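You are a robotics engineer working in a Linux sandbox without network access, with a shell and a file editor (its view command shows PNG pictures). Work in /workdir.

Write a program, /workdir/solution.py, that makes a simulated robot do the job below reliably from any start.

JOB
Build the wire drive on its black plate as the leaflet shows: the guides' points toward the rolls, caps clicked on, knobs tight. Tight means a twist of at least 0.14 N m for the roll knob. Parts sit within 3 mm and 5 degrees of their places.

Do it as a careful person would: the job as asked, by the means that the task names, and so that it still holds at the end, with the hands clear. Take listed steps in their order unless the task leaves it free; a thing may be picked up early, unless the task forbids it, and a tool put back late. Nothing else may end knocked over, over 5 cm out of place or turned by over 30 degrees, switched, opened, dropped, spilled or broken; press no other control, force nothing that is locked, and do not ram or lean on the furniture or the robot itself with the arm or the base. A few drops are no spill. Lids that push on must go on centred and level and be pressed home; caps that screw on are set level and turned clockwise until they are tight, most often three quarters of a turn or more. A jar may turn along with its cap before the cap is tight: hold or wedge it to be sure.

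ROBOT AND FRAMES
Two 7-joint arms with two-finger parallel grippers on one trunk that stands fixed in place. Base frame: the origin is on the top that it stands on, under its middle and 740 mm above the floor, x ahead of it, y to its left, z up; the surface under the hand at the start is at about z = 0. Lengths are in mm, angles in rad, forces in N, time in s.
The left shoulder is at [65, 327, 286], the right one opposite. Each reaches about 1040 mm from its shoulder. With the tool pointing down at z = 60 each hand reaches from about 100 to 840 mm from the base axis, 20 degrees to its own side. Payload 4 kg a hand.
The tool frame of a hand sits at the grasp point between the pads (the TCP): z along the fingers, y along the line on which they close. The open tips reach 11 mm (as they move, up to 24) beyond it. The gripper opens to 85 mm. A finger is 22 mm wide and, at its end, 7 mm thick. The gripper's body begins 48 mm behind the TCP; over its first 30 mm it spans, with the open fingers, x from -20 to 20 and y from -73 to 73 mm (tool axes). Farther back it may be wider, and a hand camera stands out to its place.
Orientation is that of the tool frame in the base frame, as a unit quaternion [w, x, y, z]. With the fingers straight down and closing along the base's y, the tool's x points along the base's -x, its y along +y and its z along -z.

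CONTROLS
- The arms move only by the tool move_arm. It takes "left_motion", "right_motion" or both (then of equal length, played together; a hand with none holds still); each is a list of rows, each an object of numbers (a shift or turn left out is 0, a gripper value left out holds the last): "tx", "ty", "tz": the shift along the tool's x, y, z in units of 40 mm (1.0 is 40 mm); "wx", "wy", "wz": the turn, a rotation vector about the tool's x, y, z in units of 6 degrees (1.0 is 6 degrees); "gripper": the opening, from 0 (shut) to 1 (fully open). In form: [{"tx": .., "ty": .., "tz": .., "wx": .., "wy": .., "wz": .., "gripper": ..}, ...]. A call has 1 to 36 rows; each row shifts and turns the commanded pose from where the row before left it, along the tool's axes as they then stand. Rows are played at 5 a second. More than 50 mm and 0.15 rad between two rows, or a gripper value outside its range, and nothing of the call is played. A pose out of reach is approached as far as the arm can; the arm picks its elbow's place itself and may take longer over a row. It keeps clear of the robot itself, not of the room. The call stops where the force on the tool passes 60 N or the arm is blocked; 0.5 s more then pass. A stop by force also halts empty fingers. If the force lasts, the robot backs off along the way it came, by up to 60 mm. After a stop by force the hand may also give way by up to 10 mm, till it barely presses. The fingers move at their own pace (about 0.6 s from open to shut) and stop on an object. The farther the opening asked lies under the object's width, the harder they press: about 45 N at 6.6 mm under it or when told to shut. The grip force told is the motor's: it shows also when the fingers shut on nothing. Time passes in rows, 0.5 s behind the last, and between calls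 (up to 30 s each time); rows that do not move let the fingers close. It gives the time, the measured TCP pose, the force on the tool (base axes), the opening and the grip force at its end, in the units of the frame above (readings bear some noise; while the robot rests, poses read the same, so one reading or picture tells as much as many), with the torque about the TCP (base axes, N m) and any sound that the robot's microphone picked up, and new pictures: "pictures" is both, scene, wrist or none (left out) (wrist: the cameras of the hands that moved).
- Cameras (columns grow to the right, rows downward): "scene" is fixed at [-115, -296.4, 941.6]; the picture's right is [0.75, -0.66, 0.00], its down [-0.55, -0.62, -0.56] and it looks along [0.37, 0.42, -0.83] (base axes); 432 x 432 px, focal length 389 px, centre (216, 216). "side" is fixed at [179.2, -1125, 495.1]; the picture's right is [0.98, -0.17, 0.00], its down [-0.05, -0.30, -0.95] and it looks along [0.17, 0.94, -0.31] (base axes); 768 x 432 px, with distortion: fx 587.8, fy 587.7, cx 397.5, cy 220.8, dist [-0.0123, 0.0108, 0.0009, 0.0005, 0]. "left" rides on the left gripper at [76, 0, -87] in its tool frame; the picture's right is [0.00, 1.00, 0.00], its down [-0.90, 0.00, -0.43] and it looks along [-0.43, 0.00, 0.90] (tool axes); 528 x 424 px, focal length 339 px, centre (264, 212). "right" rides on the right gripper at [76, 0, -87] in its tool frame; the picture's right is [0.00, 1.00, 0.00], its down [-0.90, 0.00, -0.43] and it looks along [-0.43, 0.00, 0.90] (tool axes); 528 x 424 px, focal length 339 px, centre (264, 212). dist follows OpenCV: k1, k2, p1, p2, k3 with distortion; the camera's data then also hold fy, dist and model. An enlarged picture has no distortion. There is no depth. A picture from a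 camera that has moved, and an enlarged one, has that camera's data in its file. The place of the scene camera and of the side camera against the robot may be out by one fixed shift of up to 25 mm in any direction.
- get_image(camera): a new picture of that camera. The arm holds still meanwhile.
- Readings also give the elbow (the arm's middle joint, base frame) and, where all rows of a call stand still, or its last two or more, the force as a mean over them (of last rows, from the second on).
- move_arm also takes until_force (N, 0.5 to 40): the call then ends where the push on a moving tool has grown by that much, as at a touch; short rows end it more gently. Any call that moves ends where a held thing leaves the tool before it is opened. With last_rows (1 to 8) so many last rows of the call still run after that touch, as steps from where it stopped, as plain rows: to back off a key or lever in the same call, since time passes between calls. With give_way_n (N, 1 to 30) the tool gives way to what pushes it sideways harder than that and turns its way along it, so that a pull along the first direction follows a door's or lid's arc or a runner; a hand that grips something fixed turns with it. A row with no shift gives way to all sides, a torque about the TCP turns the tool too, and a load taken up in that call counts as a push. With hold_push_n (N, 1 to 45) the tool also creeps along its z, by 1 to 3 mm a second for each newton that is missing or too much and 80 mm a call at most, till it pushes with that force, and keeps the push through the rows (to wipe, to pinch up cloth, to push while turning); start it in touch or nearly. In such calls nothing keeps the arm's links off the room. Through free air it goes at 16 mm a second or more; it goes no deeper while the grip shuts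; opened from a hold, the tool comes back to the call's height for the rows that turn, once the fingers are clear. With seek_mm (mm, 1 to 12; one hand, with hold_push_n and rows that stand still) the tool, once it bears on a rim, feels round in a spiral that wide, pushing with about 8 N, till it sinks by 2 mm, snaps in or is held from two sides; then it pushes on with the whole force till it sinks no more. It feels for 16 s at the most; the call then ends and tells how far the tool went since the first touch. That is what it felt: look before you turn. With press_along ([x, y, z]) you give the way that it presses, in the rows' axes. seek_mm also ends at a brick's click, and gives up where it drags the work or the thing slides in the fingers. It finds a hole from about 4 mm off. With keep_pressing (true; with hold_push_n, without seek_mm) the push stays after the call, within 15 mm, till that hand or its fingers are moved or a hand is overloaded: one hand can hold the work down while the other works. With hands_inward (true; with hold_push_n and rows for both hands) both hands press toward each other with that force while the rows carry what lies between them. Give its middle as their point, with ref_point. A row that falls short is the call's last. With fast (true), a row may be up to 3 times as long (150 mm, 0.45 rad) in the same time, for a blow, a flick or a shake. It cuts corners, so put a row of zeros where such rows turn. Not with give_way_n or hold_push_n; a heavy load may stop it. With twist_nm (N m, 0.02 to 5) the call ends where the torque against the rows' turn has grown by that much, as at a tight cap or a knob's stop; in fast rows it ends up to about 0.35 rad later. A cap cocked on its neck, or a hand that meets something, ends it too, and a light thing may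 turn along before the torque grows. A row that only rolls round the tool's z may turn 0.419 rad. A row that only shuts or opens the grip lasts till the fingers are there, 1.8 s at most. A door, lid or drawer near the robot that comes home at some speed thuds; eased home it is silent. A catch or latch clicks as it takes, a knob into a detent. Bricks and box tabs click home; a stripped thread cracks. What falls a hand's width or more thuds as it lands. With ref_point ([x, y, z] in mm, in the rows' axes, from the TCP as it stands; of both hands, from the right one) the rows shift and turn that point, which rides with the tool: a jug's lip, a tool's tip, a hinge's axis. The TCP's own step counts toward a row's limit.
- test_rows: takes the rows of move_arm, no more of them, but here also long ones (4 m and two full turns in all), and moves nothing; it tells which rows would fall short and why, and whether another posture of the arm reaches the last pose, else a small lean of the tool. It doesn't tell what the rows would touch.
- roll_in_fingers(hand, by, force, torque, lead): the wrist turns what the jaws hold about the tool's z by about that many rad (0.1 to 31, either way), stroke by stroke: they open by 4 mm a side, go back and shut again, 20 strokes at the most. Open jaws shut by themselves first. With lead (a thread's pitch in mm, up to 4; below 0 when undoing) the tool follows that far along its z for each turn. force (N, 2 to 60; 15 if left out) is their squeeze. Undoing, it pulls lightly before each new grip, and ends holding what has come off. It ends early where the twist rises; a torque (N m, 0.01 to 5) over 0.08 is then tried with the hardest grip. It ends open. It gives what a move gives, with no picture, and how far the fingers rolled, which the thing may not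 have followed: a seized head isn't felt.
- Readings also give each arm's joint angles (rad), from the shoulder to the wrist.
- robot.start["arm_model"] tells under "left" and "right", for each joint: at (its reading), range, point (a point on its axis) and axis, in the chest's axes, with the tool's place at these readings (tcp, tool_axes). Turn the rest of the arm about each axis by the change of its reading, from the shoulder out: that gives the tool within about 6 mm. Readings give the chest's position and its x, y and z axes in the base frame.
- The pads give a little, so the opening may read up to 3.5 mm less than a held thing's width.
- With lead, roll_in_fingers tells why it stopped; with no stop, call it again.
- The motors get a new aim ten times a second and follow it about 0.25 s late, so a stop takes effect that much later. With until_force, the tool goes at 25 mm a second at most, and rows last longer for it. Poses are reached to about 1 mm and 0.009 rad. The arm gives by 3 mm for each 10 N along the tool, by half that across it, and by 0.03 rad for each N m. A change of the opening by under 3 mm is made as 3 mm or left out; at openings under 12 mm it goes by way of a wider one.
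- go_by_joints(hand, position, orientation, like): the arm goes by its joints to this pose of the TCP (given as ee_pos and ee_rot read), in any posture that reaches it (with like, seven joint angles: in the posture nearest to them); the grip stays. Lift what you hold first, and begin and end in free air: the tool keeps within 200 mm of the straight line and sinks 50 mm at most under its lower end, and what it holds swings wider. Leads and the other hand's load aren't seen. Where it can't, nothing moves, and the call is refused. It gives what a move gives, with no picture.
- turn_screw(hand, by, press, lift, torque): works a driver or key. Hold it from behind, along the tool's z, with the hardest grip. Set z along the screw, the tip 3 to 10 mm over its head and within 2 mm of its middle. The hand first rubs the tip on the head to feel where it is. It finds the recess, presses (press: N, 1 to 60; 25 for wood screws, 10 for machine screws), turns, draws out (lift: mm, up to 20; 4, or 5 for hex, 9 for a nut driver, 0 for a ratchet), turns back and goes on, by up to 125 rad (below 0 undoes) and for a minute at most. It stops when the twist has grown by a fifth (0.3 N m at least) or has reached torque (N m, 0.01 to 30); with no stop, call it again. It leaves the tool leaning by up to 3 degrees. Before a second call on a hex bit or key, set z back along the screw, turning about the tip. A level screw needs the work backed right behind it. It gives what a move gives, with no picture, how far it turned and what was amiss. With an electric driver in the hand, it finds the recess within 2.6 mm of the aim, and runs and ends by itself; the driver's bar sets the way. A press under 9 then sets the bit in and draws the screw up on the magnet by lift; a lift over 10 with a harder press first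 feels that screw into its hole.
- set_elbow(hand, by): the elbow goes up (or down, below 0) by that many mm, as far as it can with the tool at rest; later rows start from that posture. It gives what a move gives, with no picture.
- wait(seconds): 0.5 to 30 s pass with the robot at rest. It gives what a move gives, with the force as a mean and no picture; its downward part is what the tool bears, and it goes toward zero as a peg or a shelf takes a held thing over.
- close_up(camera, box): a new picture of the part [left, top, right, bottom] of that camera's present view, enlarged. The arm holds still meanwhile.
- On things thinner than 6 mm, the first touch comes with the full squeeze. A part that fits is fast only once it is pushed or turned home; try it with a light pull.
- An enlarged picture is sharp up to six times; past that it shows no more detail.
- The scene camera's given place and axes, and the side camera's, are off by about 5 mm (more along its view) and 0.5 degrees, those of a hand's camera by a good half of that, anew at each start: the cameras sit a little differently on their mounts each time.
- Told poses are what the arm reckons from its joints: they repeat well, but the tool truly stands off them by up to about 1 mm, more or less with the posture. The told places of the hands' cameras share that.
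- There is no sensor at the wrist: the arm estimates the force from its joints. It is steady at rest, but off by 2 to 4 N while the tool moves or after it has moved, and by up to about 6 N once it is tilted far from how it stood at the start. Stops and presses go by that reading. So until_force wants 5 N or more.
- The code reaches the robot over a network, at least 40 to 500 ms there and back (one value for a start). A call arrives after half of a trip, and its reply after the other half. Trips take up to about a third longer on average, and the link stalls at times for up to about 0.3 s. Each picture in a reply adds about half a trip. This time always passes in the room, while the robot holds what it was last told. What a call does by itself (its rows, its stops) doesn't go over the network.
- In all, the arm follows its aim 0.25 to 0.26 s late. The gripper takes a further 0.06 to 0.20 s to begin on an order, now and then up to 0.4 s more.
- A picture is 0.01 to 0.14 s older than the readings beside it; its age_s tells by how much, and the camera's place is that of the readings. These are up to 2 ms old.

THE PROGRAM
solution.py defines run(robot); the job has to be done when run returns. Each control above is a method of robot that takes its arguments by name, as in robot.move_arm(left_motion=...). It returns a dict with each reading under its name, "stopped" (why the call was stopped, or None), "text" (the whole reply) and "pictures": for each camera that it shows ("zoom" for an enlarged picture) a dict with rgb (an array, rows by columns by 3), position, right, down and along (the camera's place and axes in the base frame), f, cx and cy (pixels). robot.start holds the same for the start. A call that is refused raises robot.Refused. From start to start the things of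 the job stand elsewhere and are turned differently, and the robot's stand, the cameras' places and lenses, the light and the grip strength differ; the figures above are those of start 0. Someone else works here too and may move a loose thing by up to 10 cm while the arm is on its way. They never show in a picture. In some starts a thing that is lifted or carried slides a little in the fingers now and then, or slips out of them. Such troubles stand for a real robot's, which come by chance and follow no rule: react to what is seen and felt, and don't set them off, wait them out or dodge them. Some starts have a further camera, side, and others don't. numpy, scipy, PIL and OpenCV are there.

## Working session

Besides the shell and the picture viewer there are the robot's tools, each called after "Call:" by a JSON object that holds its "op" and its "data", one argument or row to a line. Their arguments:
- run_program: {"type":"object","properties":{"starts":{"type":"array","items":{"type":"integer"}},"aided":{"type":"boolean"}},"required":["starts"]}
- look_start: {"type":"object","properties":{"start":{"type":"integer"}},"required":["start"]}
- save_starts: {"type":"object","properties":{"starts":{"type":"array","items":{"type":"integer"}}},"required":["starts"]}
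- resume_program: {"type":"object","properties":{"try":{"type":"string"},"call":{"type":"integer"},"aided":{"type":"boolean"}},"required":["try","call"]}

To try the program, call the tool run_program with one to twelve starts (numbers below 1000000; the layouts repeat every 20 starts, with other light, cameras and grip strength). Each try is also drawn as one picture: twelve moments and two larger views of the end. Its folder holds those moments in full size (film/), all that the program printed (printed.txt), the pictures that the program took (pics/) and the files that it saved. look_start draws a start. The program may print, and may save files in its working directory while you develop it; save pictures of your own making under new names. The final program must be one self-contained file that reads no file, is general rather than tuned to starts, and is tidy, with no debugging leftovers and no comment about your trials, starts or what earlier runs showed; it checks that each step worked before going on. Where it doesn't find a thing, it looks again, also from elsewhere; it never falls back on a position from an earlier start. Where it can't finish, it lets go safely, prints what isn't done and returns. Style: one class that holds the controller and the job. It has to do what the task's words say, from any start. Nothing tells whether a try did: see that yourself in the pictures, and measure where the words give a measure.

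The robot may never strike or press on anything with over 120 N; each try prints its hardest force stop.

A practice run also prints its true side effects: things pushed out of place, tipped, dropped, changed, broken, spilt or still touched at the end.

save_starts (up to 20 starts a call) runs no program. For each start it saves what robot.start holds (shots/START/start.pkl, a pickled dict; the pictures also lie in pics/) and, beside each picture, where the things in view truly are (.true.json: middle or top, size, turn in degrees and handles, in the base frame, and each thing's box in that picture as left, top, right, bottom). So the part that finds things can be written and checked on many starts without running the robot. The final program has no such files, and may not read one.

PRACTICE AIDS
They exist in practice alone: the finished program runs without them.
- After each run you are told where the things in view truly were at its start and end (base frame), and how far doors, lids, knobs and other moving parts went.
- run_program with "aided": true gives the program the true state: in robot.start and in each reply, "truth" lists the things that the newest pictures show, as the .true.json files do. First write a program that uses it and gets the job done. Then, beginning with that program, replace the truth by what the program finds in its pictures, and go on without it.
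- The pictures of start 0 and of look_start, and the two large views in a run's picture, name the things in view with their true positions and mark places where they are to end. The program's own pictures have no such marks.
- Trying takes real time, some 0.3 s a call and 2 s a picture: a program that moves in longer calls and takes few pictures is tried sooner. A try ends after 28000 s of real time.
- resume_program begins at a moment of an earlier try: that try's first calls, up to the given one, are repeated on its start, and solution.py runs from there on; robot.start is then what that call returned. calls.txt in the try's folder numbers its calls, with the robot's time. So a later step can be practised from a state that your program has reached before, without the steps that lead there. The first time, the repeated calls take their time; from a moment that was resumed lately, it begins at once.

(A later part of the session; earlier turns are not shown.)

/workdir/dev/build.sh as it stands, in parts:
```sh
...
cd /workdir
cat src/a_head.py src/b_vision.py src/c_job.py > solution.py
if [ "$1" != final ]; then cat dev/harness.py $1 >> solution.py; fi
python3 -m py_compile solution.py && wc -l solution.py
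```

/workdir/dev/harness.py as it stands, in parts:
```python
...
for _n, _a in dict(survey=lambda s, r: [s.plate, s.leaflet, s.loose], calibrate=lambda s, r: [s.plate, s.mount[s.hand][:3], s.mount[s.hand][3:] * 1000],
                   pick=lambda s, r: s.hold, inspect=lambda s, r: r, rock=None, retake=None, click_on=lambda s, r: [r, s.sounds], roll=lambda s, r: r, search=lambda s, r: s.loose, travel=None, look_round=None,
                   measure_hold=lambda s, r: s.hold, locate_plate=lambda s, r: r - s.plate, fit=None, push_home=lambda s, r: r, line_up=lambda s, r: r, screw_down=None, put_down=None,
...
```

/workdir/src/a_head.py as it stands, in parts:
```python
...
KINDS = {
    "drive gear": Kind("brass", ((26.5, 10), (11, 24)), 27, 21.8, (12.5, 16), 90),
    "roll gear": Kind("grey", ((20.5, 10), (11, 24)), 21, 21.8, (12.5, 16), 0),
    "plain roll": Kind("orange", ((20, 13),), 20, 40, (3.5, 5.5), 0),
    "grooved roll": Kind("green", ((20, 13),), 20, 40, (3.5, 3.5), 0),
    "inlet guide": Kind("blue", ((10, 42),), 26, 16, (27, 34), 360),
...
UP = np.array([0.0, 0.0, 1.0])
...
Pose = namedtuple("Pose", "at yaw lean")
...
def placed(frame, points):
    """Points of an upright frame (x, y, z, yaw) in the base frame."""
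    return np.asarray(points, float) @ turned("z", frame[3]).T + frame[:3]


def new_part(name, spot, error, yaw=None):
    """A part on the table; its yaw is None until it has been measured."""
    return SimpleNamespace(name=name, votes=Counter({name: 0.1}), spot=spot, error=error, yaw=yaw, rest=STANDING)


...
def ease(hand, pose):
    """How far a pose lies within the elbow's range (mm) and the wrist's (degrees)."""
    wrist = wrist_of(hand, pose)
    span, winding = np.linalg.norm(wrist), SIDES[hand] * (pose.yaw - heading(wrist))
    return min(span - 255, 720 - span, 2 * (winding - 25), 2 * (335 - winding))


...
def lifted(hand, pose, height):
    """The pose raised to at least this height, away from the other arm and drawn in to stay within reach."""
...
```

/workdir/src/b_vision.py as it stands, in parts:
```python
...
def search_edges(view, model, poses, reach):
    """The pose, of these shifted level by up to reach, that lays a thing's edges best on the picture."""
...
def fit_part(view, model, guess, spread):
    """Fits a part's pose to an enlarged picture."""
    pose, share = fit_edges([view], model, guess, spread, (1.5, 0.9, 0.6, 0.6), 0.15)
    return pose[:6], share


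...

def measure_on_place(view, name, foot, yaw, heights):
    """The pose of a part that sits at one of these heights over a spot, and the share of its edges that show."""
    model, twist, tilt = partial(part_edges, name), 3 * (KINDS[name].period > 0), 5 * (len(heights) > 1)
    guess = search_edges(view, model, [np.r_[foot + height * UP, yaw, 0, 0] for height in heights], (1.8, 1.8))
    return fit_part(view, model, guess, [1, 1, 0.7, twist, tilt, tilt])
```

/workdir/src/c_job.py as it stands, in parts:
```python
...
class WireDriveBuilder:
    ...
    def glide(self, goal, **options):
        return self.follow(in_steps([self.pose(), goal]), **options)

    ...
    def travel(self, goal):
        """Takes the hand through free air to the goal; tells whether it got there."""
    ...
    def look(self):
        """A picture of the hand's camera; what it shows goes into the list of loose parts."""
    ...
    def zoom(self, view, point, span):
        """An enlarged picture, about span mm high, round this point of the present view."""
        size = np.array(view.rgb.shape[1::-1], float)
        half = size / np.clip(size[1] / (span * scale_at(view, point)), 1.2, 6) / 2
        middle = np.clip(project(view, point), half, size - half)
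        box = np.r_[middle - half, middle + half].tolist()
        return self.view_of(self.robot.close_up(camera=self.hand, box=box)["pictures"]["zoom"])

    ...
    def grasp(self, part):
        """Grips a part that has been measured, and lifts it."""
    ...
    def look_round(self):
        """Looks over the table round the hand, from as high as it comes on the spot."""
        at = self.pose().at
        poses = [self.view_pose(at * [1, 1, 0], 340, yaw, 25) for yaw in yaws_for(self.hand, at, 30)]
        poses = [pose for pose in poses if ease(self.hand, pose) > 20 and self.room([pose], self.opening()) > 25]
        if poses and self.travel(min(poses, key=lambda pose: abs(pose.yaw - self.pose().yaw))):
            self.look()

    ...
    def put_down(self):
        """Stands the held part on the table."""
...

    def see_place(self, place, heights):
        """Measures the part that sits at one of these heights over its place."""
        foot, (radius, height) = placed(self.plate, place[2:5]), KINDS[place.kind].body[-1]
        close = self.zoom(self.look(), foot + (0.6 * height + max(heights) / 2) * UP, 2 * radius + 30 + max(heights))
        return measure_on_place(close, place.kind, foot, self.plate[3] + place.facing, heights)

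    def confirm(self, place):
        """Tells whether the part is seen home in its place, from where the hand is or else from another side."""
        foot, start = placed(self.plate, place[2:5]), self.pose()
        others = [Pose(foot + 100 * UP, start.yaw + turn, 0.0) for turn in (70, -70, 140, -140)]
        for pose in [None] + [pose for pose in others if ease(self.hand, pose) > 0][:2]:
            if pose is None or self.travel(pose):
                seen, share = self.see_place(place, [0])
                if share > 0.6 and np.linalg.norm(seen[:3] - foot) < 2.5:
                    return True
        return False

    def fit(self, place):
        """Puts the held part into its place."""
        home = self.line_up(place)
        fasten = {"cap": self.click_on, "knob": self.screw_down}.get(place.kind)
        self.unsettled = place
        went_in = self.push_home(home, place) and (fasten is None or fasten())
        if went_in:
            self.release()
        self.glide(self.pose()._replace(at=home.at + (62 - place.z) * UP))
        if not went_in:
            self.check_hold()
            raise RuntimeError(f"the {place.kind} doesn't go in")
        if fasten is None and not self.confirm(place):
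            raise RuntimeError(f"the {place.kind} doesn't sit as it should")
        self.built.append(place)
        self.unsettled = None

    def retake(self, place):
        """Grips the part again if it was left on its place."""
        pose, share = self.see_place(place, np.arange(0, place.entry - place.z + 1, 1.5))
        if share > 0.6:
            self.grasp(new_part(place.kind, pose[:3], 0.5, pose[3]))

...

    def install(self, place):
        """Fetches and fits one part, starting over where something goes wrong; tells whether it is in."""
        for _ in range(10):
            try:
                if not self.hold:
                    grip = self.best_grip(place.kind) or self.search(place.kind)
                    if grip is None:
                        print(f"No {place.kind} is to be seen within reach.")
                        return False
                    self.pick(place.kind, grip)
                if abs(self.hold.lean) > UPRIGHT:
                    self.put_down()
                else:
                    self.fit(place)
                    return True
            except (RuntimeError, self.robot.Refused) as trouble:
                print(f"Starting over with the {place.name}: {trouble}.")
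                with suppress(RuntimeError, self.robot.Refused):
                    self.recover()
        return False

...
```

View /workdir/dev/m1.png

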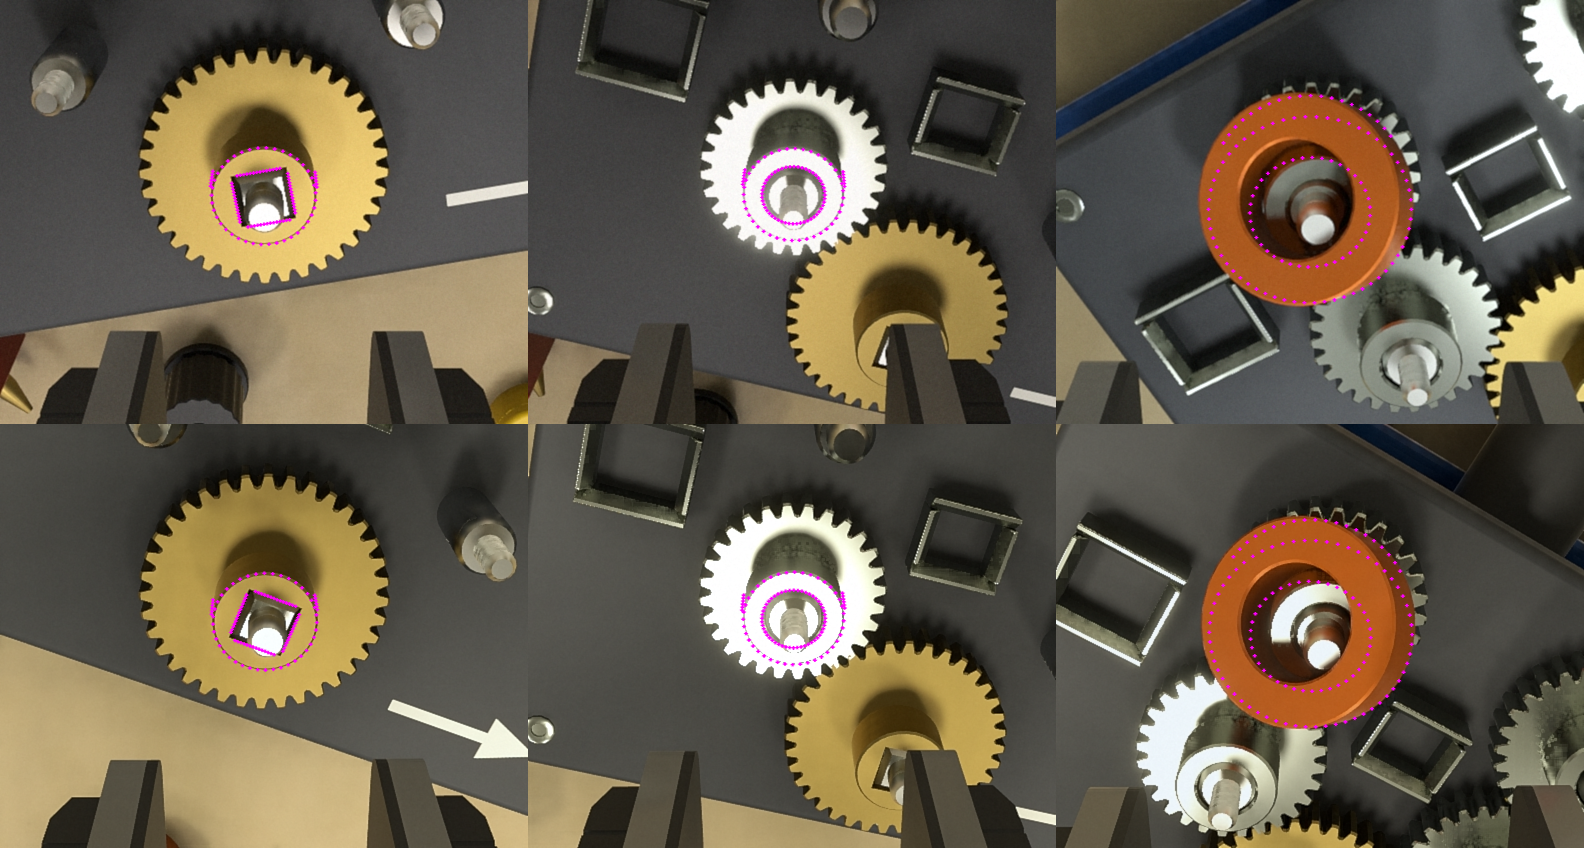

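```bash
cd /workdir; python3 - <<'E'
def sub(path, old, new):
    s=open(path).read(); assert s.count(old)==1, old
    open(path,'w').write(s.replace(old,new))
A,B,C='src/a_head.py','src/b_vision.py','src/c_job.py'
s=open(B).read()
i=s.index("def measure_on_place")
s=s[:i]+'''def measure_at_home(view, name, foot, yaw):
    """The pose of a part that should sit on this spot, and the share of its edges that show."""
    model = partial(part_edges, name)
    guess = search_edges(view, model, [np.r_[foot, yaw, 0, 0]], (1.8, 1.8))
    return fit_part(view, model, guess, [1, 1, 0.7, 3 * (KINDS[name].period > 0)])
'''
open(B,'w').write(s)
s=open(C).read()
i,j=s.index("    def see_place"),s.index("    def fit(self")
s=s[:i]+'''    def confirm(self, place):
        """Tells whether the part is seen home in its place, from where the hand is or else from another side."""
        foot, (radius, height) = placed(self.plate, place[2:5]), KINDS[place.kind].body[-1]
        others = [Pose(foot + 100 * UP, self.pose().yaw + turn, 0.0) for turn in (70, -70, 140, -140)]
        for pose in [None] + [pose for pose in others if ease(self.hand, pose) > 0][:2]:
            if pose is None or self.travel(pose):
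                close = self.zoom(self.look(), foot + 0.6 * height * UP, 2 * radius + 30)
                seen, share = measure_at_home(close, place.kind, foot, self.plate[3] + place.facing)
                if share > 0.6 and np.linalg.norm(seen[:3] - foot) < 2.5:
                    return True
        return False

'''+s[j:]
i,j=s.index("    def retake"),s.index("    def install")
s=s[:i]+'''    def clear(self, place):
        """Feels for a part that was left on this place, and puts it back on the table."""
        part = new_part(place.kind, placed(self.plate, place[2:5]), 3.0, self.plate[3] + place.facing)
        for _ in range(3):
            with suppress(RuntimeError):
                self.grasp(part)
            if self.hold:
                self.put_down()
                return

    def recover(self):
        """Clears up after a step that failed: the part goes back on the table, or is looked for."""
        place, self.unsettled = self.unsettled, None
        self.glide(lifted(self.hand, self.pose(), 165))
        if self.hold:
            self.put_down()
        else:
            self.look_round()
        if place:
            self.clear(place)

'''+s[j:]
open(C,'w').write(s)
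sub('dev/harness.py','retake=None','clear=None')
E
dev/build.sh dev/x_paths.py
```

```text
1489 solution.py
```

Call:
{"op": "run_program", "data": {
  "starts": [2,7],
  "aided": true
}}

```text
start 2: the program ran to its end; ended at 1466 s after 688 calls; force stops 0; side effects: none; picture: runs/023_start2/film.png
truly, at the start (base frame, mm): drive gear middle [502.0, 17.0, 12.0], turned -125.0 degrees; roll gear middle [166.0, -52.0, 12.0], turned 129.0 degrees; grooved feed roll middle [284.0, -251.0, 7.0], turned -17.0 degrees; roll gear middle [360.0, 258.0, 12.0], turned 102.0 degrees; grooved feed roll middle [204.0, -322.0, 7.0], turned 21.0 degrees; roll gear middle [330.0, 162.0, 12.0], turned -95.0 degrees; plain feed roll middle [514.0, -134.0, 7.0], turned -179.0 degrees; roll gear middle [510.0, 110.0, 12.0], turned 133.0 degrees; plain feed roll middle [515.0, -389.0, 7.0], turned -53.0 degrees; inlet wire guide middle [562.0, 312.0, 21.0], turned -78.0 degrees; middle wire guide middle [430.0, 93.0, 21.0], turned -171.0 degrees; outlet wire guide middle [282.0, -13.0, 21.0], turned -154.0 degrees; roll knob middle [253.0, -74.0, 14.0], turned -142.0 degrees; roll knob middle [268.0, -318.0, 14.0], turned 89.0 degrees; axle cap middle [220.0, -174.0, 8.0], turned -23.0 degrees; axle cap middle [249.0, -388.0, 8.0], turned 108.0 degrees
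truly, at the end (base frame, mm): drive gear middle [342.0, -110.0, 62.0], turned -90.0 degrees; roll gear middle [374.0, -145.0, 62.0], turned 84.0 degrees; grooved feed roll middle [373.0, -75.0, 67.0], turned -18.0 degrees; roll gear middle [414.0, -74.0, 62.0], turned 70.0 degrees; grooved feed roll middle [374.0, -145.0, 67.0], turned -40.0 degrees; roll gear middle [373.0, -75.0, 62.0], turned -95.0 degrees; plain feed roll middle [414.0, -146.0, 67.0], turned -164.0 degrees; roll gear middle [414.0, -145.0, 62.0], turned 133.0 degrees; plain feed roll middle [414.0, -74.0, 67.0], turned 4.0 degrees; inlet wire guide middle [394.0, -37.0, 71.0], turned -91.0 degrees; middle wire guide middle [394.0, -110.0, 71.0], turned 90.0 degrees; outlet wire guide middle [394.0, -183.0, 71.0], turned 90.0 degrees; roll knob middle [374.0, -75.0, 88.0], turned -165.0 degrees; roll knob middle [374.0, -145.0, 88.0], turned 94.0 degrees; axle cap middle [415.0, -145.0, 82.0], turned -52.0 degrees; axle cap middle [342.0, -110.0, 82.0], turned 124.0 degrees
Starting over with the drive gear: the drive gear slipped out of the fingers.
Starting over with the front left gear: the roll gear slipped out of the fingers.
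Starting over with the left plain roll: the plain roll slipped out of the fingers.
Starting over with the right plain roll: the plain roll slipped out of the fingers.
Starting over with the inlet guide: the inlet guide slipped out of the fingers.
Starting over with the drive gear's cap: the cap slipped out of the fingers.
Starting over with the left knob: the knob doesn't go in.
Starting over with the right knob: the knob slipped out of the fingers.
calls 688 t 1466.2 cpu 52 troubles [' the drive gear slipped out of the fingers', ' the drive gear slipped out of the fingers', ' the roll gear slipped out of the fingers', ' the roll gear slipped out of the fingers', ' the plain roll slipped out of the fingers', ' the plain roll slipped out of the fingers', ' the plain roll slipped out of the fingers', ' the inlet guide slipped out of the fingers']

start 7: the program ran to its end; ended at 1086 s after 651 calls; force stops 0; side effects: none; picture: runs/023_start7/film.png
truly, at the start (base frame, mm): drive gear middle [303.0, 230.0, 12.0], turned -67.0 degrees; roll gear middle [218.0, 206.0, 12.0], turned -78.0 degrees; grooved feed roll middle [373.0, -114.0, 7.0], turned 24.0 degrees; roll gear middle [424.0, 345.0, 12.0], turned 19.0 degrees; grooved feed roll middle [283.0, -93.0, 7.0], turned 156.0 degrees; roll gear middle [190.0, 422.0, 12.0], turned 141.0 degrees; plain feed roll middle [114.0, 38.0, 7.0], turned 1.0 degrees; roll gear middle [248.0, 334.0, 12.0], turned 133.0 degrees; plain feed roll middle [385.0, -283.0, 7.0], turned 98.0 degrees; inlet wire guide middle [141.0, 155.0, 21.0], turned -71.0 degrees; middle wire guide middle [183.0, 348.0, 21.0], turned -90.0 degrees; outlet wire guide middle [408.0, 72.0, 21.0], turned 74.0 degrees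; roll knob middle [169.0, -135.0, 14.0], turned 50.0 degrees; roll knob middle [88.0, -56.0, 14.0], turned -128.0 degrees; axle cap middle [284.0, -158.0, 8.0], turned -168.0 degrees; axle cap middle [346.0, -402.0, 8.0], turned 55.0 degrees
truly, at the end (base frame, mm): drive gear middle [242.0, 40.0, 62.0], turned 0.0 degrees; roll gear middle [273.0, 75.0, 62.0], turned -69.0 degrees; grooved feed roll middle [273.0, 74.0, 67.0], turned 24.0 degrees; roll gear middle [273.0, 5.0, 62.0], turned 49.0 degrees; grooved feed roll middle [273.0, 5.0, 67.0], turned -145.0 degrees; roll gear middle [314.0, 5.0, 62.0], turned 77.0 degrees; plain feed roll middle [314.0, 5.0, 67.0], turned -27.0 degrees; roll gear middle [314.0, 75.0, 62.0], turned 160.0 degrees; plain feed roll middle [314.0, 74.0, 67.0], turned 110.0 degrees; inlet wire guide middle [294.0, 113.0, 71.0], turned -90.0 degrees; middle wire guide middle [297.0, 40.0, 72.0], turned -90.0 degrees; outlet wire guide middle [294.0, -33.0, 71.0], turned 90.0 degrees; roll knob middle [169.0, -135.0, 14.0], turned 50.0 degrees; roll knob middle [88.0, -56.0, 14.0], turned -128.0 degrees; axle cap middle [314.0, 5.0, 82.0], turned -107.0 degrees; axle cap middle [314.0, 75.0, 82.0], turned 53.0 degrees
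Starting over with the drive gear: the drive gear slipped out of the fingers.
Starting over with the front left gear: the roll gear slipped out of the fingers.
Starting over with the left plain roll: the plain roll slipped out of the fingers.
Starting over with the inlet guide: the inlet guide slipped out of the fingers.
Starting over with the drive gear's cap: the cap slipped out of the fingers.
No cap is to be seen within reach.
Not fitted: drive gear's cap, left knob, right knob
calls 651 t 1086.2 cpu 36 troubles [' the drive gear slipped out of the fingers', ' the drive gear slipped out of the fingers', ' the roll gear slipped out of the fingers', ' the roll gear slipped out of the fingers', ' the plain roll slipped out of the fingers', ' the plain roll slipped out of the fingers', ' the inlet guide slipped out of the fingers', ' the inlet guide slipped out of the fingers']
```

```bash
cd /workdir && wc -l src/*.py && cat dev/build.sh && cat runs/023_start7/log.txt | tail -80
```

```text
  289 src/a_head.py
  470 src/b_vision.py
  635 src/c_job.py
 1394 total
#!/bin/bash
# dev/build.sh [final | extra-file]
cd /workdir
cat src/a_head.py src/b_vision.py src/c_job.py > solution.py
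if [ "$1" != final ]; then cat dev/harness.py $1 >> solution.py; fi
python3 -m py_compile solution.py && wc -l solution.py
 573  900.0     > move l 2  [308.6 180.8 349.3] F [0.5 0.4 0.0] w 85.2 j 0.7 -0.1 -0.3 1.9 0.4 1.4 -1.8 
 574  900.0     > get_image
 575  912.0     > go_b l 0  [144.4 114.8 349.1] F [0.2 0.1 -0.1] w 85.2 j 0.8 -0.1 0.1 1.9 -0.4 1.5 2.0 
 576  913.0     > move l 2  [144.4 114.9 349.1] F [0.3 0.1 -0.1] w 85.2 j 0.8 -0.1 0.1 1.9 -0.4 1.5 2.0 
 577  913.0     > get_image
 578  918.4     > go_b l 0  [249.3 540.4 344.7] F [0.2 -0.7 0.1] w 85.2 j -0.9 -0.1 -0.1 1.8 -0.0 1.4 0.8 
 579  923.4     > go_b r 0  [125.1 -535.1 348.8] F [1.6 -0.3 0.1] w 85.2 j -1.7 -0.1 0.1 1.9 -0.3 1.6 2.3 
 580  924.4     > move r 2  [125.2 -535.1 348.7] F [1.5 -0.2 0.2] w 85.2 j -1.7 -0.1 0.1 1.9 -0.3 1.6 2.3 
 581  924.4     > get_image
 582  927.8     > go_b r 0  [445.9 -528.7 348.5] F [-0.8 -0.3 0.3] w 85.2 j -0.9 0.5 -0.3 1.3 -0.3 1.6 2.0 
 583  928.9     > move r 2  [445.6 -529.0 348.6] F [-0.7 -0.4 0.3] w 85.2 j -0.9 0.5 -0.3 1.3 -0.3 1.6 2.0 
 584  928.9     > get_image
 585  938.6     > go_b r 0  [532.2 -190.9 348.8] F [1.0 0.1 1.2] w 85.2 j 0.6 0.2 0.1 1.6 0.3 1.1 -0.9 
 586  939.6     > move r 2  [532.2 -190.9 348.7] F [0.9 0.0 1.2] w 85.2 j 0.6 0.2 0.1 1.6 0.3 1.1 -0.9 
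 587  939.6     > get_image
 588  943.2     > go_b r 0  [306.4 -182.2 348.6] F [0.9 0.2 0.6] w 85.2 j 0.7 -0.1 -0.3 1.9 0.4 1.4 -1.8 
 589  944.2     > move r 2  [306.7 -182.1 348.5] F [1.0 0.3 0.7] w 85.2 j 0.7 -0.1 -0.3 1.9 0.4 1.4 -1.8 
 590  944.2     > get_image
 591  956.3     > go_b r 0  [145.4 -113.9 348.5] F [0.7 0.0 0.7] w 85.2 j 0.7 -0.1 0.1 1.9 -0.4 1.5 2.0 
 592  957.4     > move r 2  [145.5 -114.0 348.6] F [0.7 0.0 0.6] w 85.2 j 0.7 -0.1 0.1 1.9 -0.4 1.5 2.0 
 593  957.4     > get_image
 594  962.8     > go_b r 0  [270.4 -450.3 348.7] F [0.6 -0.2 0.9] w 85.2 j -1.0 -0.4 0.0 2.1 -0.4 1.2 1.1 
 595  963.9     > move r 2  [270.5 -450.2 348.8] F [0.5 -0.1 0.8] w 85.2 j -1.0 -0.4 0.0 2.1 -0.4 1.2 1.1 
 596  963.9     > get_image
 597  966.8     > go_b r 0  [500.1 -401.4 348.7] F [0.0 0.7 0.9] w 85.2 j -0.7 0.2 -0.3 1.6 -0.4 1.2 1.3 
 598  967.8     > move r 2  [499.8 -401.7 348.7] F [-0.1 0.6 1.0] w 85.2 j -0.7 0.2 -0.3 1.6 -0.4 1.2 1.3 
 599  967.8     > get_image
 600  971.1     > go_b r 0  [400.8 -29.0 348.3] F [1.7 -0.3 0.1] w 85.2 j 0.2 0.2 -0.4 1.6 -0.3 1.1 1.2 
 601  972.1     > move r 2  [400.8 -29.3 348.4] F [1.8 -0.4 0.0] w 85.2 j 0.2 0.2 -0.4 1.6 -0.3 1.1 1.2 
 602  972.1     > get_image
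 603  974.5     > go_b r 0  [251.0 -160.0 348.9] F [2.0 0.7 0.6] w 85.2 j 0.1 -0.3 -0.0 2.0 -0.5 1.3 1.5 
 604  975.5     > move r 2  [251.2 -159.6 348.8] F [2.1 0.7 0.5] w 85.2 j 0.1 -0.3 -0.0 2.0 -0.5 1.3 1.5 
 605  975.5     > get_image
 606  979.5     > go_b r 0  [249.9 -540.2 344.7] F [2.1 1.3 0.1] w 85.2 j -0.9 -0.1 -0.0 1.8 -0.0 1.4 0.8 
 607  981.4     > go_b l 0  [270.9 449.3 349.4] F [-0.2 -1.0 -0.3] w 85.2 j -1.0 -0.4 0.0 2.1 -0.4 1.2 1.1 
 608  982.4     > move l 2  [271.1 449.4 349.2] F [-0.2 -1.1 -0.2] w 85.2 j -1.0 -0.4 0.0 2.1 -0.4 1.2 1.1 
 609  982.4     > get_image
 610  985.1     > go_b l 0  [499.9 399.4 349.4] F [0.3 -0.6 -0.2] w 85.2 j -0.7 0.2 -0.3 1.6 -0.4 1.2 1.3 
 611  986.2     > move l 2  [499.4 399.8 349.0] F [-0.1 -0.7 -0.3] w 85.2 j -0.7 0.2 -0.3 1.6 -0.4 1.2 1.3 
 612  986.2     > get_image
 613  989.5     > go_b l 0  [399.7 28.4 349.1] F [-0.3 0.0 -0.5] w 85.2 j 0.2 0.2 -0.4 1.6 -0.3 1.1 1.2 
 614  990.5     > move l 2  [400.1 28.8 349.0] F [-0.3 0.0 -0.5] w 85.2 j 0.2 0.2 -0.4 1.6 -0.3 1.1 1.2 
 615  990.5     > get_image
 616  992.8     > go_b l 0  [249.3 158.8 349.2] F [0.2 0.3 -0.4] w 85.2 j 0.2 -0.3 -0.0 2.0 -0.5 1.3 1.5 
 617  993.9     > move l 2  [249.6 158.5 349.2] F [0.1 0.3 -0.4] w 85.2 j 0.2 -0.3 -0.0 2.0 -0.5 1.3 1.5 
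 618  993.9     > get_image
 619  997.8     > go_b l 0  [250.5 540.4 345.3] F [1.0 -0.3 0.8] w 85.2 j -0.8 -0.1 -0.0 1.8 -0.0 1.4 0.8 
 620 1002.9     > go_b r 0  [124.7 -535.9 348.5] F [1.5 1.6 0.3] w 85.2 j -1.6 -0.1 0.1 1.9 -0.3 1.6 2.3 
 621 1003.9     > move r 2  [124.8 -535.9 348.5] F [1.4 1.6 0.3] w 85.2 j -1.6 -0.1 0.1 1.9 -0.3 1.6 2.3 
 622 1003.9     > get_image
 623 1007.3     > go_b r 0  [446.1 -529.4 348.7] F [-0.8 0.1 -0.3] w 85.2 j -0.9 0.5 -0.3 1.2 -0.3 1.7 2.0 
 624 1008.3     > move r 2  [445.8 -529.6 348.8] F [-0.7 0.1 -0.4] w 85.2 j -0.9 0.5 -0.3 1.2 -0.3 1.7 2.0 
 625 1008.3     > get_image
 626 1018.0     > go_b r 0  [532.2 -190.7 348.3] F [0.6 -0.9 0.1] w 85.2 j 0.6 0.2 0.1 1.6 0.3 1.1 -0.9 
 627 1019.0     > move r 2  [532.3 -190.9 348.3] F [0.5 -1.0 0.1] w 85.2 j 0.6 0.2 0.1 1.6 0.3 1.1 -0.9 
 628 1019.0     > get_image
 629 1022.6     > go_b r 0  [306.8 -181.6 348.7] F [0.5 0.1 1.7] w 85.2 j 0.7 -0.1 -0.3 1.9 0.4 1.4 -1.8 
 630 1023.6     > move r 2  [306.9 -181.5 348.6] F [0.6 0.1 1.7] w 85.2 j 0.7 -0.1 -0.3 1.9 0.4 1.4 -1.8 
 631 1023.6     > get_image
 632 1035.7     > go_b r 0  [146.0 -113.8 348.7] F [1.4 0.5 -1.4] w 85.2 j 0.7 -0.1 0.1 1.9 -0.4 1.5 2.0 
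 633 1036.7     > move r 2  [146.0 -113.9 348.7] F [1.4 0.5 -1.4] w 85.2 j 0.7 -0.1 0.1 1.9 -0.4 1.5 2.0 
 634 1036.7     > get_image
 635 1042.1     > go_b r 0  [249.7 -540.3 345.0] F [1.1 1.3 -0.1] w 85.2 j -0.8 -0.1 0.0 1.8 0.0 1.4 0.8 
 636 1047.1     > go_b l 0  [125.3 534.1 348.7] F [0.3 -0.6 -0.2] w 85.2 j -1.6 -0.1 0.1 1.9 -0.3 1.6 2.3 
 637 1048.2     > move l 2  [125.4 534.0 348.8] F [0.2 -0.6 -0.1] w 85.2 j -1.6 -0.1 0.1 1.9 -0.3 1.6 2.3 
 638 1048.2     > get_image
 639 1051.3     > go_b l 0  [444.8 528.0 349.0] F [-0.2 -0.3 0.2] w 85.2 j -0.9 0.5 -0.3 1.3 -0.3 1.7 2.0 
 640 1052.3     > move l 2  [444.5 528.3 349.2] F [-0.2 -0.3 0.3] w 85.2 j -0.9 0.5 -0.3 1.3 -0.3 1.6 2.0 
 641 1052.3     > get_image
 642 1062.1     > go_b l 0  [533.3 189.0 349.0] F [-0.2 0.9 0.9] w 85.2 j 0.6 0.2 0.1 1.6 0.3 1.1 -0.9 
 643 1063.1     > move l 2  [533.2 189.3 348.9] F [-0.2 1.0 0.9] w 85.2 j 0.6 0.2 0.1 1.6 0.3 1.1 -0.9 
 644 1063.1     > get_image
 645 1066.7     > go_b l 0  [308.4 181.7 349.0] F [1.0 -0.6 0.0] w 85.2 j 0.7 -0.1 -0.3 1.9 0.4 1.4 -1.8 
 646 1067.7     > move l 2  [308.7 181.5 348.8] F [0.9 -0.6 0.0] w 85.2 j 0.7 -0.1 -0.3 1.9 0.4 1.4 -1.8 
 647 1067.7     > get_image
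 648 1079.8     > go_b l 0  [144.5 115.1 348.8] F [-0.4 -0.2 -0.4] w 85.2 j 0.8 -0.1 0.1 1.9 -0.4 1.5 2.0 
 649 1080.8     > move l 2  [144.5 115.1 348.8] F [-0.4 -0.3 -0.3] w 85.2 j 0.8 -0.1 0.1 1.9 -0.4 1.5 2.0 
 650 1080.8     > get_image
 650 1080.8     = [<knob [ 169.3 -134.6]> <knob [ 88.6 -55.4]> <knob [351.4  71. ]>]
 651 1086.2 > go_b l 0  [250.1 540.3 344.9] F [0.0 0.3 -0.1] w 85.2 j -0.9 -0.1 -0.1 1.8 -0.0 1.4 0.8 
```

```bash
cd /workdir && cat src/a_head.py
```

```text
"""Builds the wire drive on its plate, in the order of the leaflet.

The hand cameras find the plate, the leaflet and the loose parts. Each part is
looked at closely, gripped, measured again in the fingers above its place and
pushed home. Lengths are in mm and angles in degrees unless noted.
"""
import itertools
from collections import Counter, namedtuple
from contextlib import suppress
from functools import partial
from types import SimpleNamespace

import cv2
import numpy as np
from scipy import ndimage
from scipy.spatial import ConvexHull
from scipy.spatial.transform import Rotation

# ------------------------------------------------------------------ the kit

# body: the upright cylinders (radius, top) that make up a part's outline;
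# reach: the radius it takes up on the table; width: what the fingers close on
# (for a guide, across its flat sides); tips: the fingertips' height over its foot,
# as a rule and where room is short; period: the turn after which it fits again,
# 0 if it fits at any.
Kind = namedtuple("Kind", "colour body reach width tips period")
KINDS = {
    "drive gear": Kind("brass", ((26.5, 10), (11, 24)), 27, 21.8, (12.5, 16), 90),
    "roll gear": Kind("grey", ((20.5, 10), (11, 24)), 21, 21.8, (12.5, 16), 0),
    "plain roll": Kind("orange", ((20, 13),), 20, 40, (3.5, 5.5), 0),
    "grooved roll": Kind("green", ((20, 13),), 20, 40, (3.5, 3.5), 0),
    "inlet guide": Kind("blue", ((10, 42),), 26, 16, (27, 34), 360),
    "middle guide": Kind("white", ((7.7, 42),), 20, 12, (27, 34), 180),
    "outlet guide": Kind("red", ((10, 42),), 26, 16, (27, 34), 360),
    "cap": Kind("yellow", ((13.5, 15),), 14, 27, (4, 6), 0),
    "knob": Kind("grey", ((14, 3), (12.5, 28)), 14, 25, (17, 20), 0),
}
# A guide is a block with brass cones along its x, 17 mm over its foot: (x, radius) at each cone's two ends.
POINT_AND_SOCKET = (((9, 3.25), (14, 3.25)), ((16, 3), (25, 1.1)), ((-9, 6), (-19, 6)))
TWO_POINTS = (((7, 3), (12, 3)), ((12, 3), (19, 1.1)), ((-7, 3), (-12, 3)), ((-12, 3), (-19, 1.1)))
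GUIDES = {"inlet guide": POINT_AND_SOCKET, "middle guide": TWO_POINTS, "outlet guide": POINT_AND_SOCKET}
THREAD, PITCH = 5.5, 1.0  # how far a knob is screwed down, and how far for each turn
TIGHT = 0.22              # N m; the job asks for 0.14 at least

# The plate's frame: origin in the middle of its top, x along the arrow, y toward
# the motor. A place gives the part's foot when it is home, the height at which
# it first meets the plate, and for a guide the way that its point faces.
Place = namedtuple("Place", "name kind x y z entry facing")
PLATE_TOP = 50.0
FRONT, BACK, WIRE, SHAFT = -2.45, 38.5, 18.0, -33.8
PLACES = (
    Place("drive gear", "drive gear", 0, SHAFT, 0, 33, 0),
    Place("front left gear", "roll gear", -35, FRONT, 0, 36, 0),
    Place("front right gear", "roll gear", 35, FRONT, 0, 36, 0),
    Place("back left gear", "roll gear", -35, BACK, 0, 33, 0),
    Place("back right gear", "roll gear", 35, BACK, 0, 33, 0),
    Place("left plain roll", "plain roll", -35, BACK, 10, 24, 0),
    Place("right plain roll", "plain roll", 35, BACK, 10, 24, 0),
    Place("left grooved roll", "grooved roll", -35, FRONT, 10, 24, 0),
    Place("right grooved roll", "grooved roll", 35, FRONT, 10, 24, 0),
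    Place("inlet guide", "inlet guide", -74.9, WIRE, 0, 14, 0),
    Place("middle guide", "middle guide", 0, WIRE, 0, 14, 0),
    Place("outlet guide", "outlet guide", 74.9, WIRE, 0, 14, 180),
    Place("left cap", "cap", -35, BACK, 24, 33, 0),
    Place("right cap", "cap", 35, BACK, 24, 33, 0),
    Place("drive gear's cap", "cap", 0, SHAFT, 24, 33, 0),
    Place("left knob", "knob", -35, FRONT, 24, 36, 0),
    Place("right knob", "knob", 35, FRONT, 24, 36, 0),
)
ARROW = ((80.1, -51.9), (65.75, -45.75), (65.75, -50.35), (39.9, -50.35),
         (39.9, -53.45), (65.75, -53.45), (65.75, -58.05))
HOUSING = ((-101, -71, -50), (101, 71, 0.5))
MOTOR = (15.5, -22.0, 117.0)     # a cylinder along y: its radius, the z of its axis, the y of its end
LEAFLET = (210.0, 139.0, 266.0)  # half its width; how far back and up its top edge is

# ---------------------------------------------------------------- the robot

SIDES = {"left": 1, "right": -1}
SHOULDER = {hand: np.array([60.0, 330.0 * side, 285.7]) for hand, side in SIDES.items()}
WRIST_TO_TCP = 309.5
# The robot's own feet on the table, as upright cylinders (x, y, radius, top).
ROBOT_FEET = ((60, 330, 58, 330), (60, -330, 58, 330), (0, 0, 50, 330), (52, 0, 32, 105))
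# Rounds of spots (x, y on a hand's own side, yaw) from above which the table is searched.
SCANS = (((300, 450, 180), (520, 380, 135), (400, 0, 90), (250, 130, 90)),
         ((150, 520, 150), (450, 500, 100), (560, 200, 200), (330, 200, 220), (120, 100, 30)))
HOVER = 70.0  # a hand looks at a part from this far above its grip
LEANS = (0, 12, 22, 30, 38, -12, -22, -30, -38, 46, -46)  # the leans at which a hand may grip
STEEPEST = 50.0  # a part is put down by a hand that leans no more than this
UPRIGHT = 6.0  # a part is fitted by a hand that leans no more than this
HIGH = 345.0  # at this height a hand is clear of everything on the table
UP = np.array([0.0, 0.0, 1.0])

# A hand's pose: the TCP, the turn about the vertical (unwrapped, so that it tells
# the wrist's winding) and the lean about the line on which the fingers close.
Pose = namedtuple("Pose", "at yaw lean")

# How a part rests on the table, in the frame of its yaw: its tilt about y, its twist
# about its own axis, and where its foot is.
Rest = namedtuple("Rest", "tilt twist foot")
STANDING = Rest(0.0, 0.0, np.zeros(3))

# A way to take a part: how good it is, the hand and its pose, the width that the
# fingers close on and their opening before that.
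Grip = namedtuple("Grip", "merit part hand pose width opening")

# A part in the fingers: its foot in the tool's frame, the hand's lean at which it
# stands upright, its yaw less the hand's, and the opening that it keeps.
Hold = namedtuple("Hold", "name foot lean twist width")


def turned(axis, degrees):
    c, s = np.cos(np.radians(degrees)), np.sin(np.radians(degrees))
    return np.array({"x": [[1, 0, 0], [0, c, -s], [0, s, c]],
                     "y": [[c, 0, s], [0, 1, 0], [-s, 0, c]],
                     "z": [[c, -s, 0], [s, c, 0], [0, 0, 1]]}[axis], float)


def tool_axes(yaw, lean):
    return turned("z", yaw) @ turned("y", lean + 180)


def wrapped(degrees, period=360):
    return (degrees + period / 2) % period - period / 2


def heading(vector):
    return np.degrees(np.arctan2(vector[1], vector[0]))


def unit(vectors):
    return vectors / (np.linalg.norm(vectors, axis=-1, keepdims=True) + 1e-12)


def tip_reach(opening):
    """How far the fingertips stand beyond the TCP."""
    return 24.0 - 13.0 * ((opening - 10.0) / 75.0) ** 2


def finger_balls(opening, side):
    """Balls (x, y, z, radius) that fill one finger, in the tool's frame."""
    y, z = opening / 2, tip_reach(opening)
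    balls = [(x, y + 3.8, z - d, 3.8) for x in (-7.2, 0, 7.2) for d in (3.8, 12, 22, 33)]
    balls += [(x, y + 8, z - d, 5.5) for x in (-3, 3) for d in (12, 22, 32)]
    balls += [(0, y + 16, z - 52, 18), (0, 53, -66, 20), (0, 20, -70, 22)]
    return np.array(balls, float) * [1, side, 1, 1]


def hand_balls(opening):
    """Balls that fill the whole hand with its cameras, up to the wrist."""
    body = [(0, 0, z, 46) for z in range(-120, -340, -40)]
    body += [(84, 0, -102, 26), (55, 0, -116, 18), (-44, 0, -116, 30),
             (58, -28, -164, 28), (58, 28, -164, 28)]
    return np.vstack([finger_balls(opening, 1), finger_balls(opening, -1), body])


def finger_solids(opening):
    """The corners of boxes that cover both fingers, in the tool's frame."""
    y, z = opening / 2, tip_reach(opening)
    boxes = [box_corners((-11.5, y, z - 40), (11.5, y + 8.5, z + 0.5)),
             box_corners((-9, y + 4, z - 50), (9, y + 15, z - 5)),
             box_corners((-14, y + 2, z - 64), (14, y + 26, z - 42)),
             np.vstack([box_corners((-18, y + 1, z - 62), (18, y + 28, z - 52)),
                        box_corners((-18, min(y, 4), -80), (18, 72, -66))])]
    return [box * [1, side, 1] for box in boxes for side in (1, -1)]


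def box_corners(low, high):
    return np.array(list(itertools.product(*zip(low, high))), float)


def cylinder_corners(foot, radius, top):
    angles = np.linspace(0, 2 * np.pi, 16, endpoint=False)
    return foot + np.array([(radius * np.cos(a), radius * np.sin(a), z) for a in angles for z in (0, top)])


def placed(frame, points):
    """Points of an upright frame (x, y, z, yaw) in the base frame."""
    return np.asarray(points, float) @ turned("z", frame[3]).T + frame[:3]


def new_part(name, spot, error, yaw=None):
    """A part on the table; its yaw is None until it has been measured."""
    return SimpleNamespace(name=name, votes=Counter({name: 0.1}), spot=spot, error=error, yaw=yaw, rest=STANDING)


def on_axis(part, height):
    """The point of a part's own axis at this height over its foot."""
    return placed(np.r_[part.spot, part.yaw or 0], part.rest.foot + height * turned("y", part.rest.tilt)[:, 2])


def attitude(part, yaw):
    """A part's tilt and twist as a hand at this yaw has them."""
    turn = 0 if part.yaw is None else part.yaw - yaw
    return part.rest.tilt * np.cos(np.radians(turn)), part.rest.twist + turn


def fallen_rests(name):
    """The ways in which a guide can lie: on a flat side, or propped up by its brass."""
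    half = KINDS[name].width / 2
    profile = [(side * (half + 1), z) for side in (-1, 1) for z in (-21, 21)]
    profile += [(x, side * radius - 4) for _, (x, radius) in GUIDES[name] for side in (-1, 1)]
    ways = [(90, 90, half), (90, 270, half)]
    ways += [(heading([-z, x]), 0, -offset) for x, z, offset in ConvexHull(profile).equations if abs(x) > 0.1]
    return [Rest(tilt, twist, height * UP - 21 * turned("y", tilt)[:, 2]) for tilt, twist, height in ways]


def raised(pose, by):
    return pose._replace(at=pose.at + by * UP)


def wrist_of(hand, pose):
    """The middle of the wrist, from the shoulder."""
    return pose.at - WRIST_TO_TCP * tool_axes(pose.yaw, pose.lean)[:, 2] - SHOULDER[hand]


def ease(hand, pose):
    """How far a pose lies within the elbow's range (mm) and the wrist's (degrees)."""
    wrist = wrist_of(hand, pose)
    span, winding = np.linalg.norm(wrist), SIDES[hand] * (pose.yaw - heading(wrist))
    return min(span - 255, 720 - span, 2 * (winding - 25), 2 * (335 - winding))


def yaws_for(hand, point, step, first=0.0):
    """The yaws, step apart, that a wrist over this point can be wound to."""
    middle = heading(point - SHOULDER[hand]) + 180 * SIDES[hand]
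    return [yaw for yaw in first % step + np.arange(-720, 720, step) if abs(yaw - middle) < 175]


def in_steps(poses):
    """The poses after the first, with as many between them as the rows' limits ask for."""
    path = []
    for a, b in zip(poses, poses[1:]):
        size = max(np.linalg.norm(b.at - a.at) / 40, np.hypot(b.yaw - a.yaw, b.lean - a.lean) / 7.5)
        count = int(np.ceil(size - 1e-3))
        path += [Pose(*(p + (q - p) * (k + 1) / count for p, q in zip(a, b))) for k in range(count)]
    return path or [poses[-1]]


def in_between(poses):
    """The poses, with two more between each pair."""
    return [Pose(*(p + (q - p) * k / 3 for p, q in zip(a, b))) for a, b in zip(poses, poses[1:]) for k in (1, 2, 3)]


def lifted(hand, pose, height):
    """The pose raised to at least this height, away from the other arm and drawn in to stay within reach."""
    pose = raised(pose, max(0.0, height - pose.at[2]))
    apart = (pose.at - SHOULDER[hand] * [1, -1, 1]) * [1, 1, 0]
    pose = pose._replace(at=pose.at + max(0.55 * pose.at[2] - np.linalg.norm(apart), 0) * unit(apart))
    wrist = wrist_of(hand, pose)
    excess = np.hypot(*wrist[:2]) - np.sqrt(max(722 ** 2 - wrist[2] ** 2, 0))
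    return pose._replace(at=pose.at - max(excess, 0) * unit(wrist * [1, 1, 0]))


def route(hand, start, goal, height):
    """A way up to this height, round the shoulder and down to the goal."""
    ends = []
    for pose in (start, goal):
        wrist = wrist_of(hand, lifted(hand, pose, height))
        ends.append(np.array([np.hypot(*wrist[:2]), heading(wrist), wrist[2], pose.yaw, pose.lean]))
    change = abs(ends[1] - ends[0])
    sweep = np.radians(change[1]) * max(ends[0][0], ends[1][0])
    count = int(max(np.linalg.norm([change[0], sweep, change[2]]) / 38, np.hypot(*change[3:]) / 7.4)) + 2
    crossing = []
    for radius, azimuth, z, yaw, lean in np.linspace(*ends, count):
        wrist = SHOULDER[hand] + turned("z", azimuth) @ [radius, 0, z]
        crossing.append(Pose(wrist + WRIST_TO_TCP * tool_axes(yaw, lean)[:, 2], yaw, lean))
    return in_steps([start, *crossing, goal])


def grip_pose(tips, width, yaw, lean):
    """The hand's pose with its fingertips closed on this point; leaning, it uses the lower corner of its pads."""
    aside = -np.clip(lean / 3, -5, 5)
    tips = tips + (max(2 - tips[2], 0) + (11 - abs(aside)) * abs(np.sin(np.radians(lean)))) * UP
    return Pose(tips - tool_axes(yaw, lean) @ [aside, 0, tip_reach(width)], yaw, lean)


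def carry_pose(hold, foot, yaw):
    """The hand's pose, at this yaw, that has the held part on this spot, as nearly upright as it can."""
    lean = np.clip(hold.lean, -STEEPEST, STEEPEST)
    return Pose(foot - tool_axes(yaw, lean) @ hold.foot, yaw, lean)


def same_grip(grip, hand, pose):
    near = np.linalg.norm(grip.pose.at - pose.at) < 30 and abs(grip.pose.yaw - pose.yaw) < 40
    return grip.hand == hand and near and abs(grip.pose.lean - pose.lean) < 15


def best_of(grips):
    return max(filter(None, grips), key=lambda grip: grip.merit, default=None)
```

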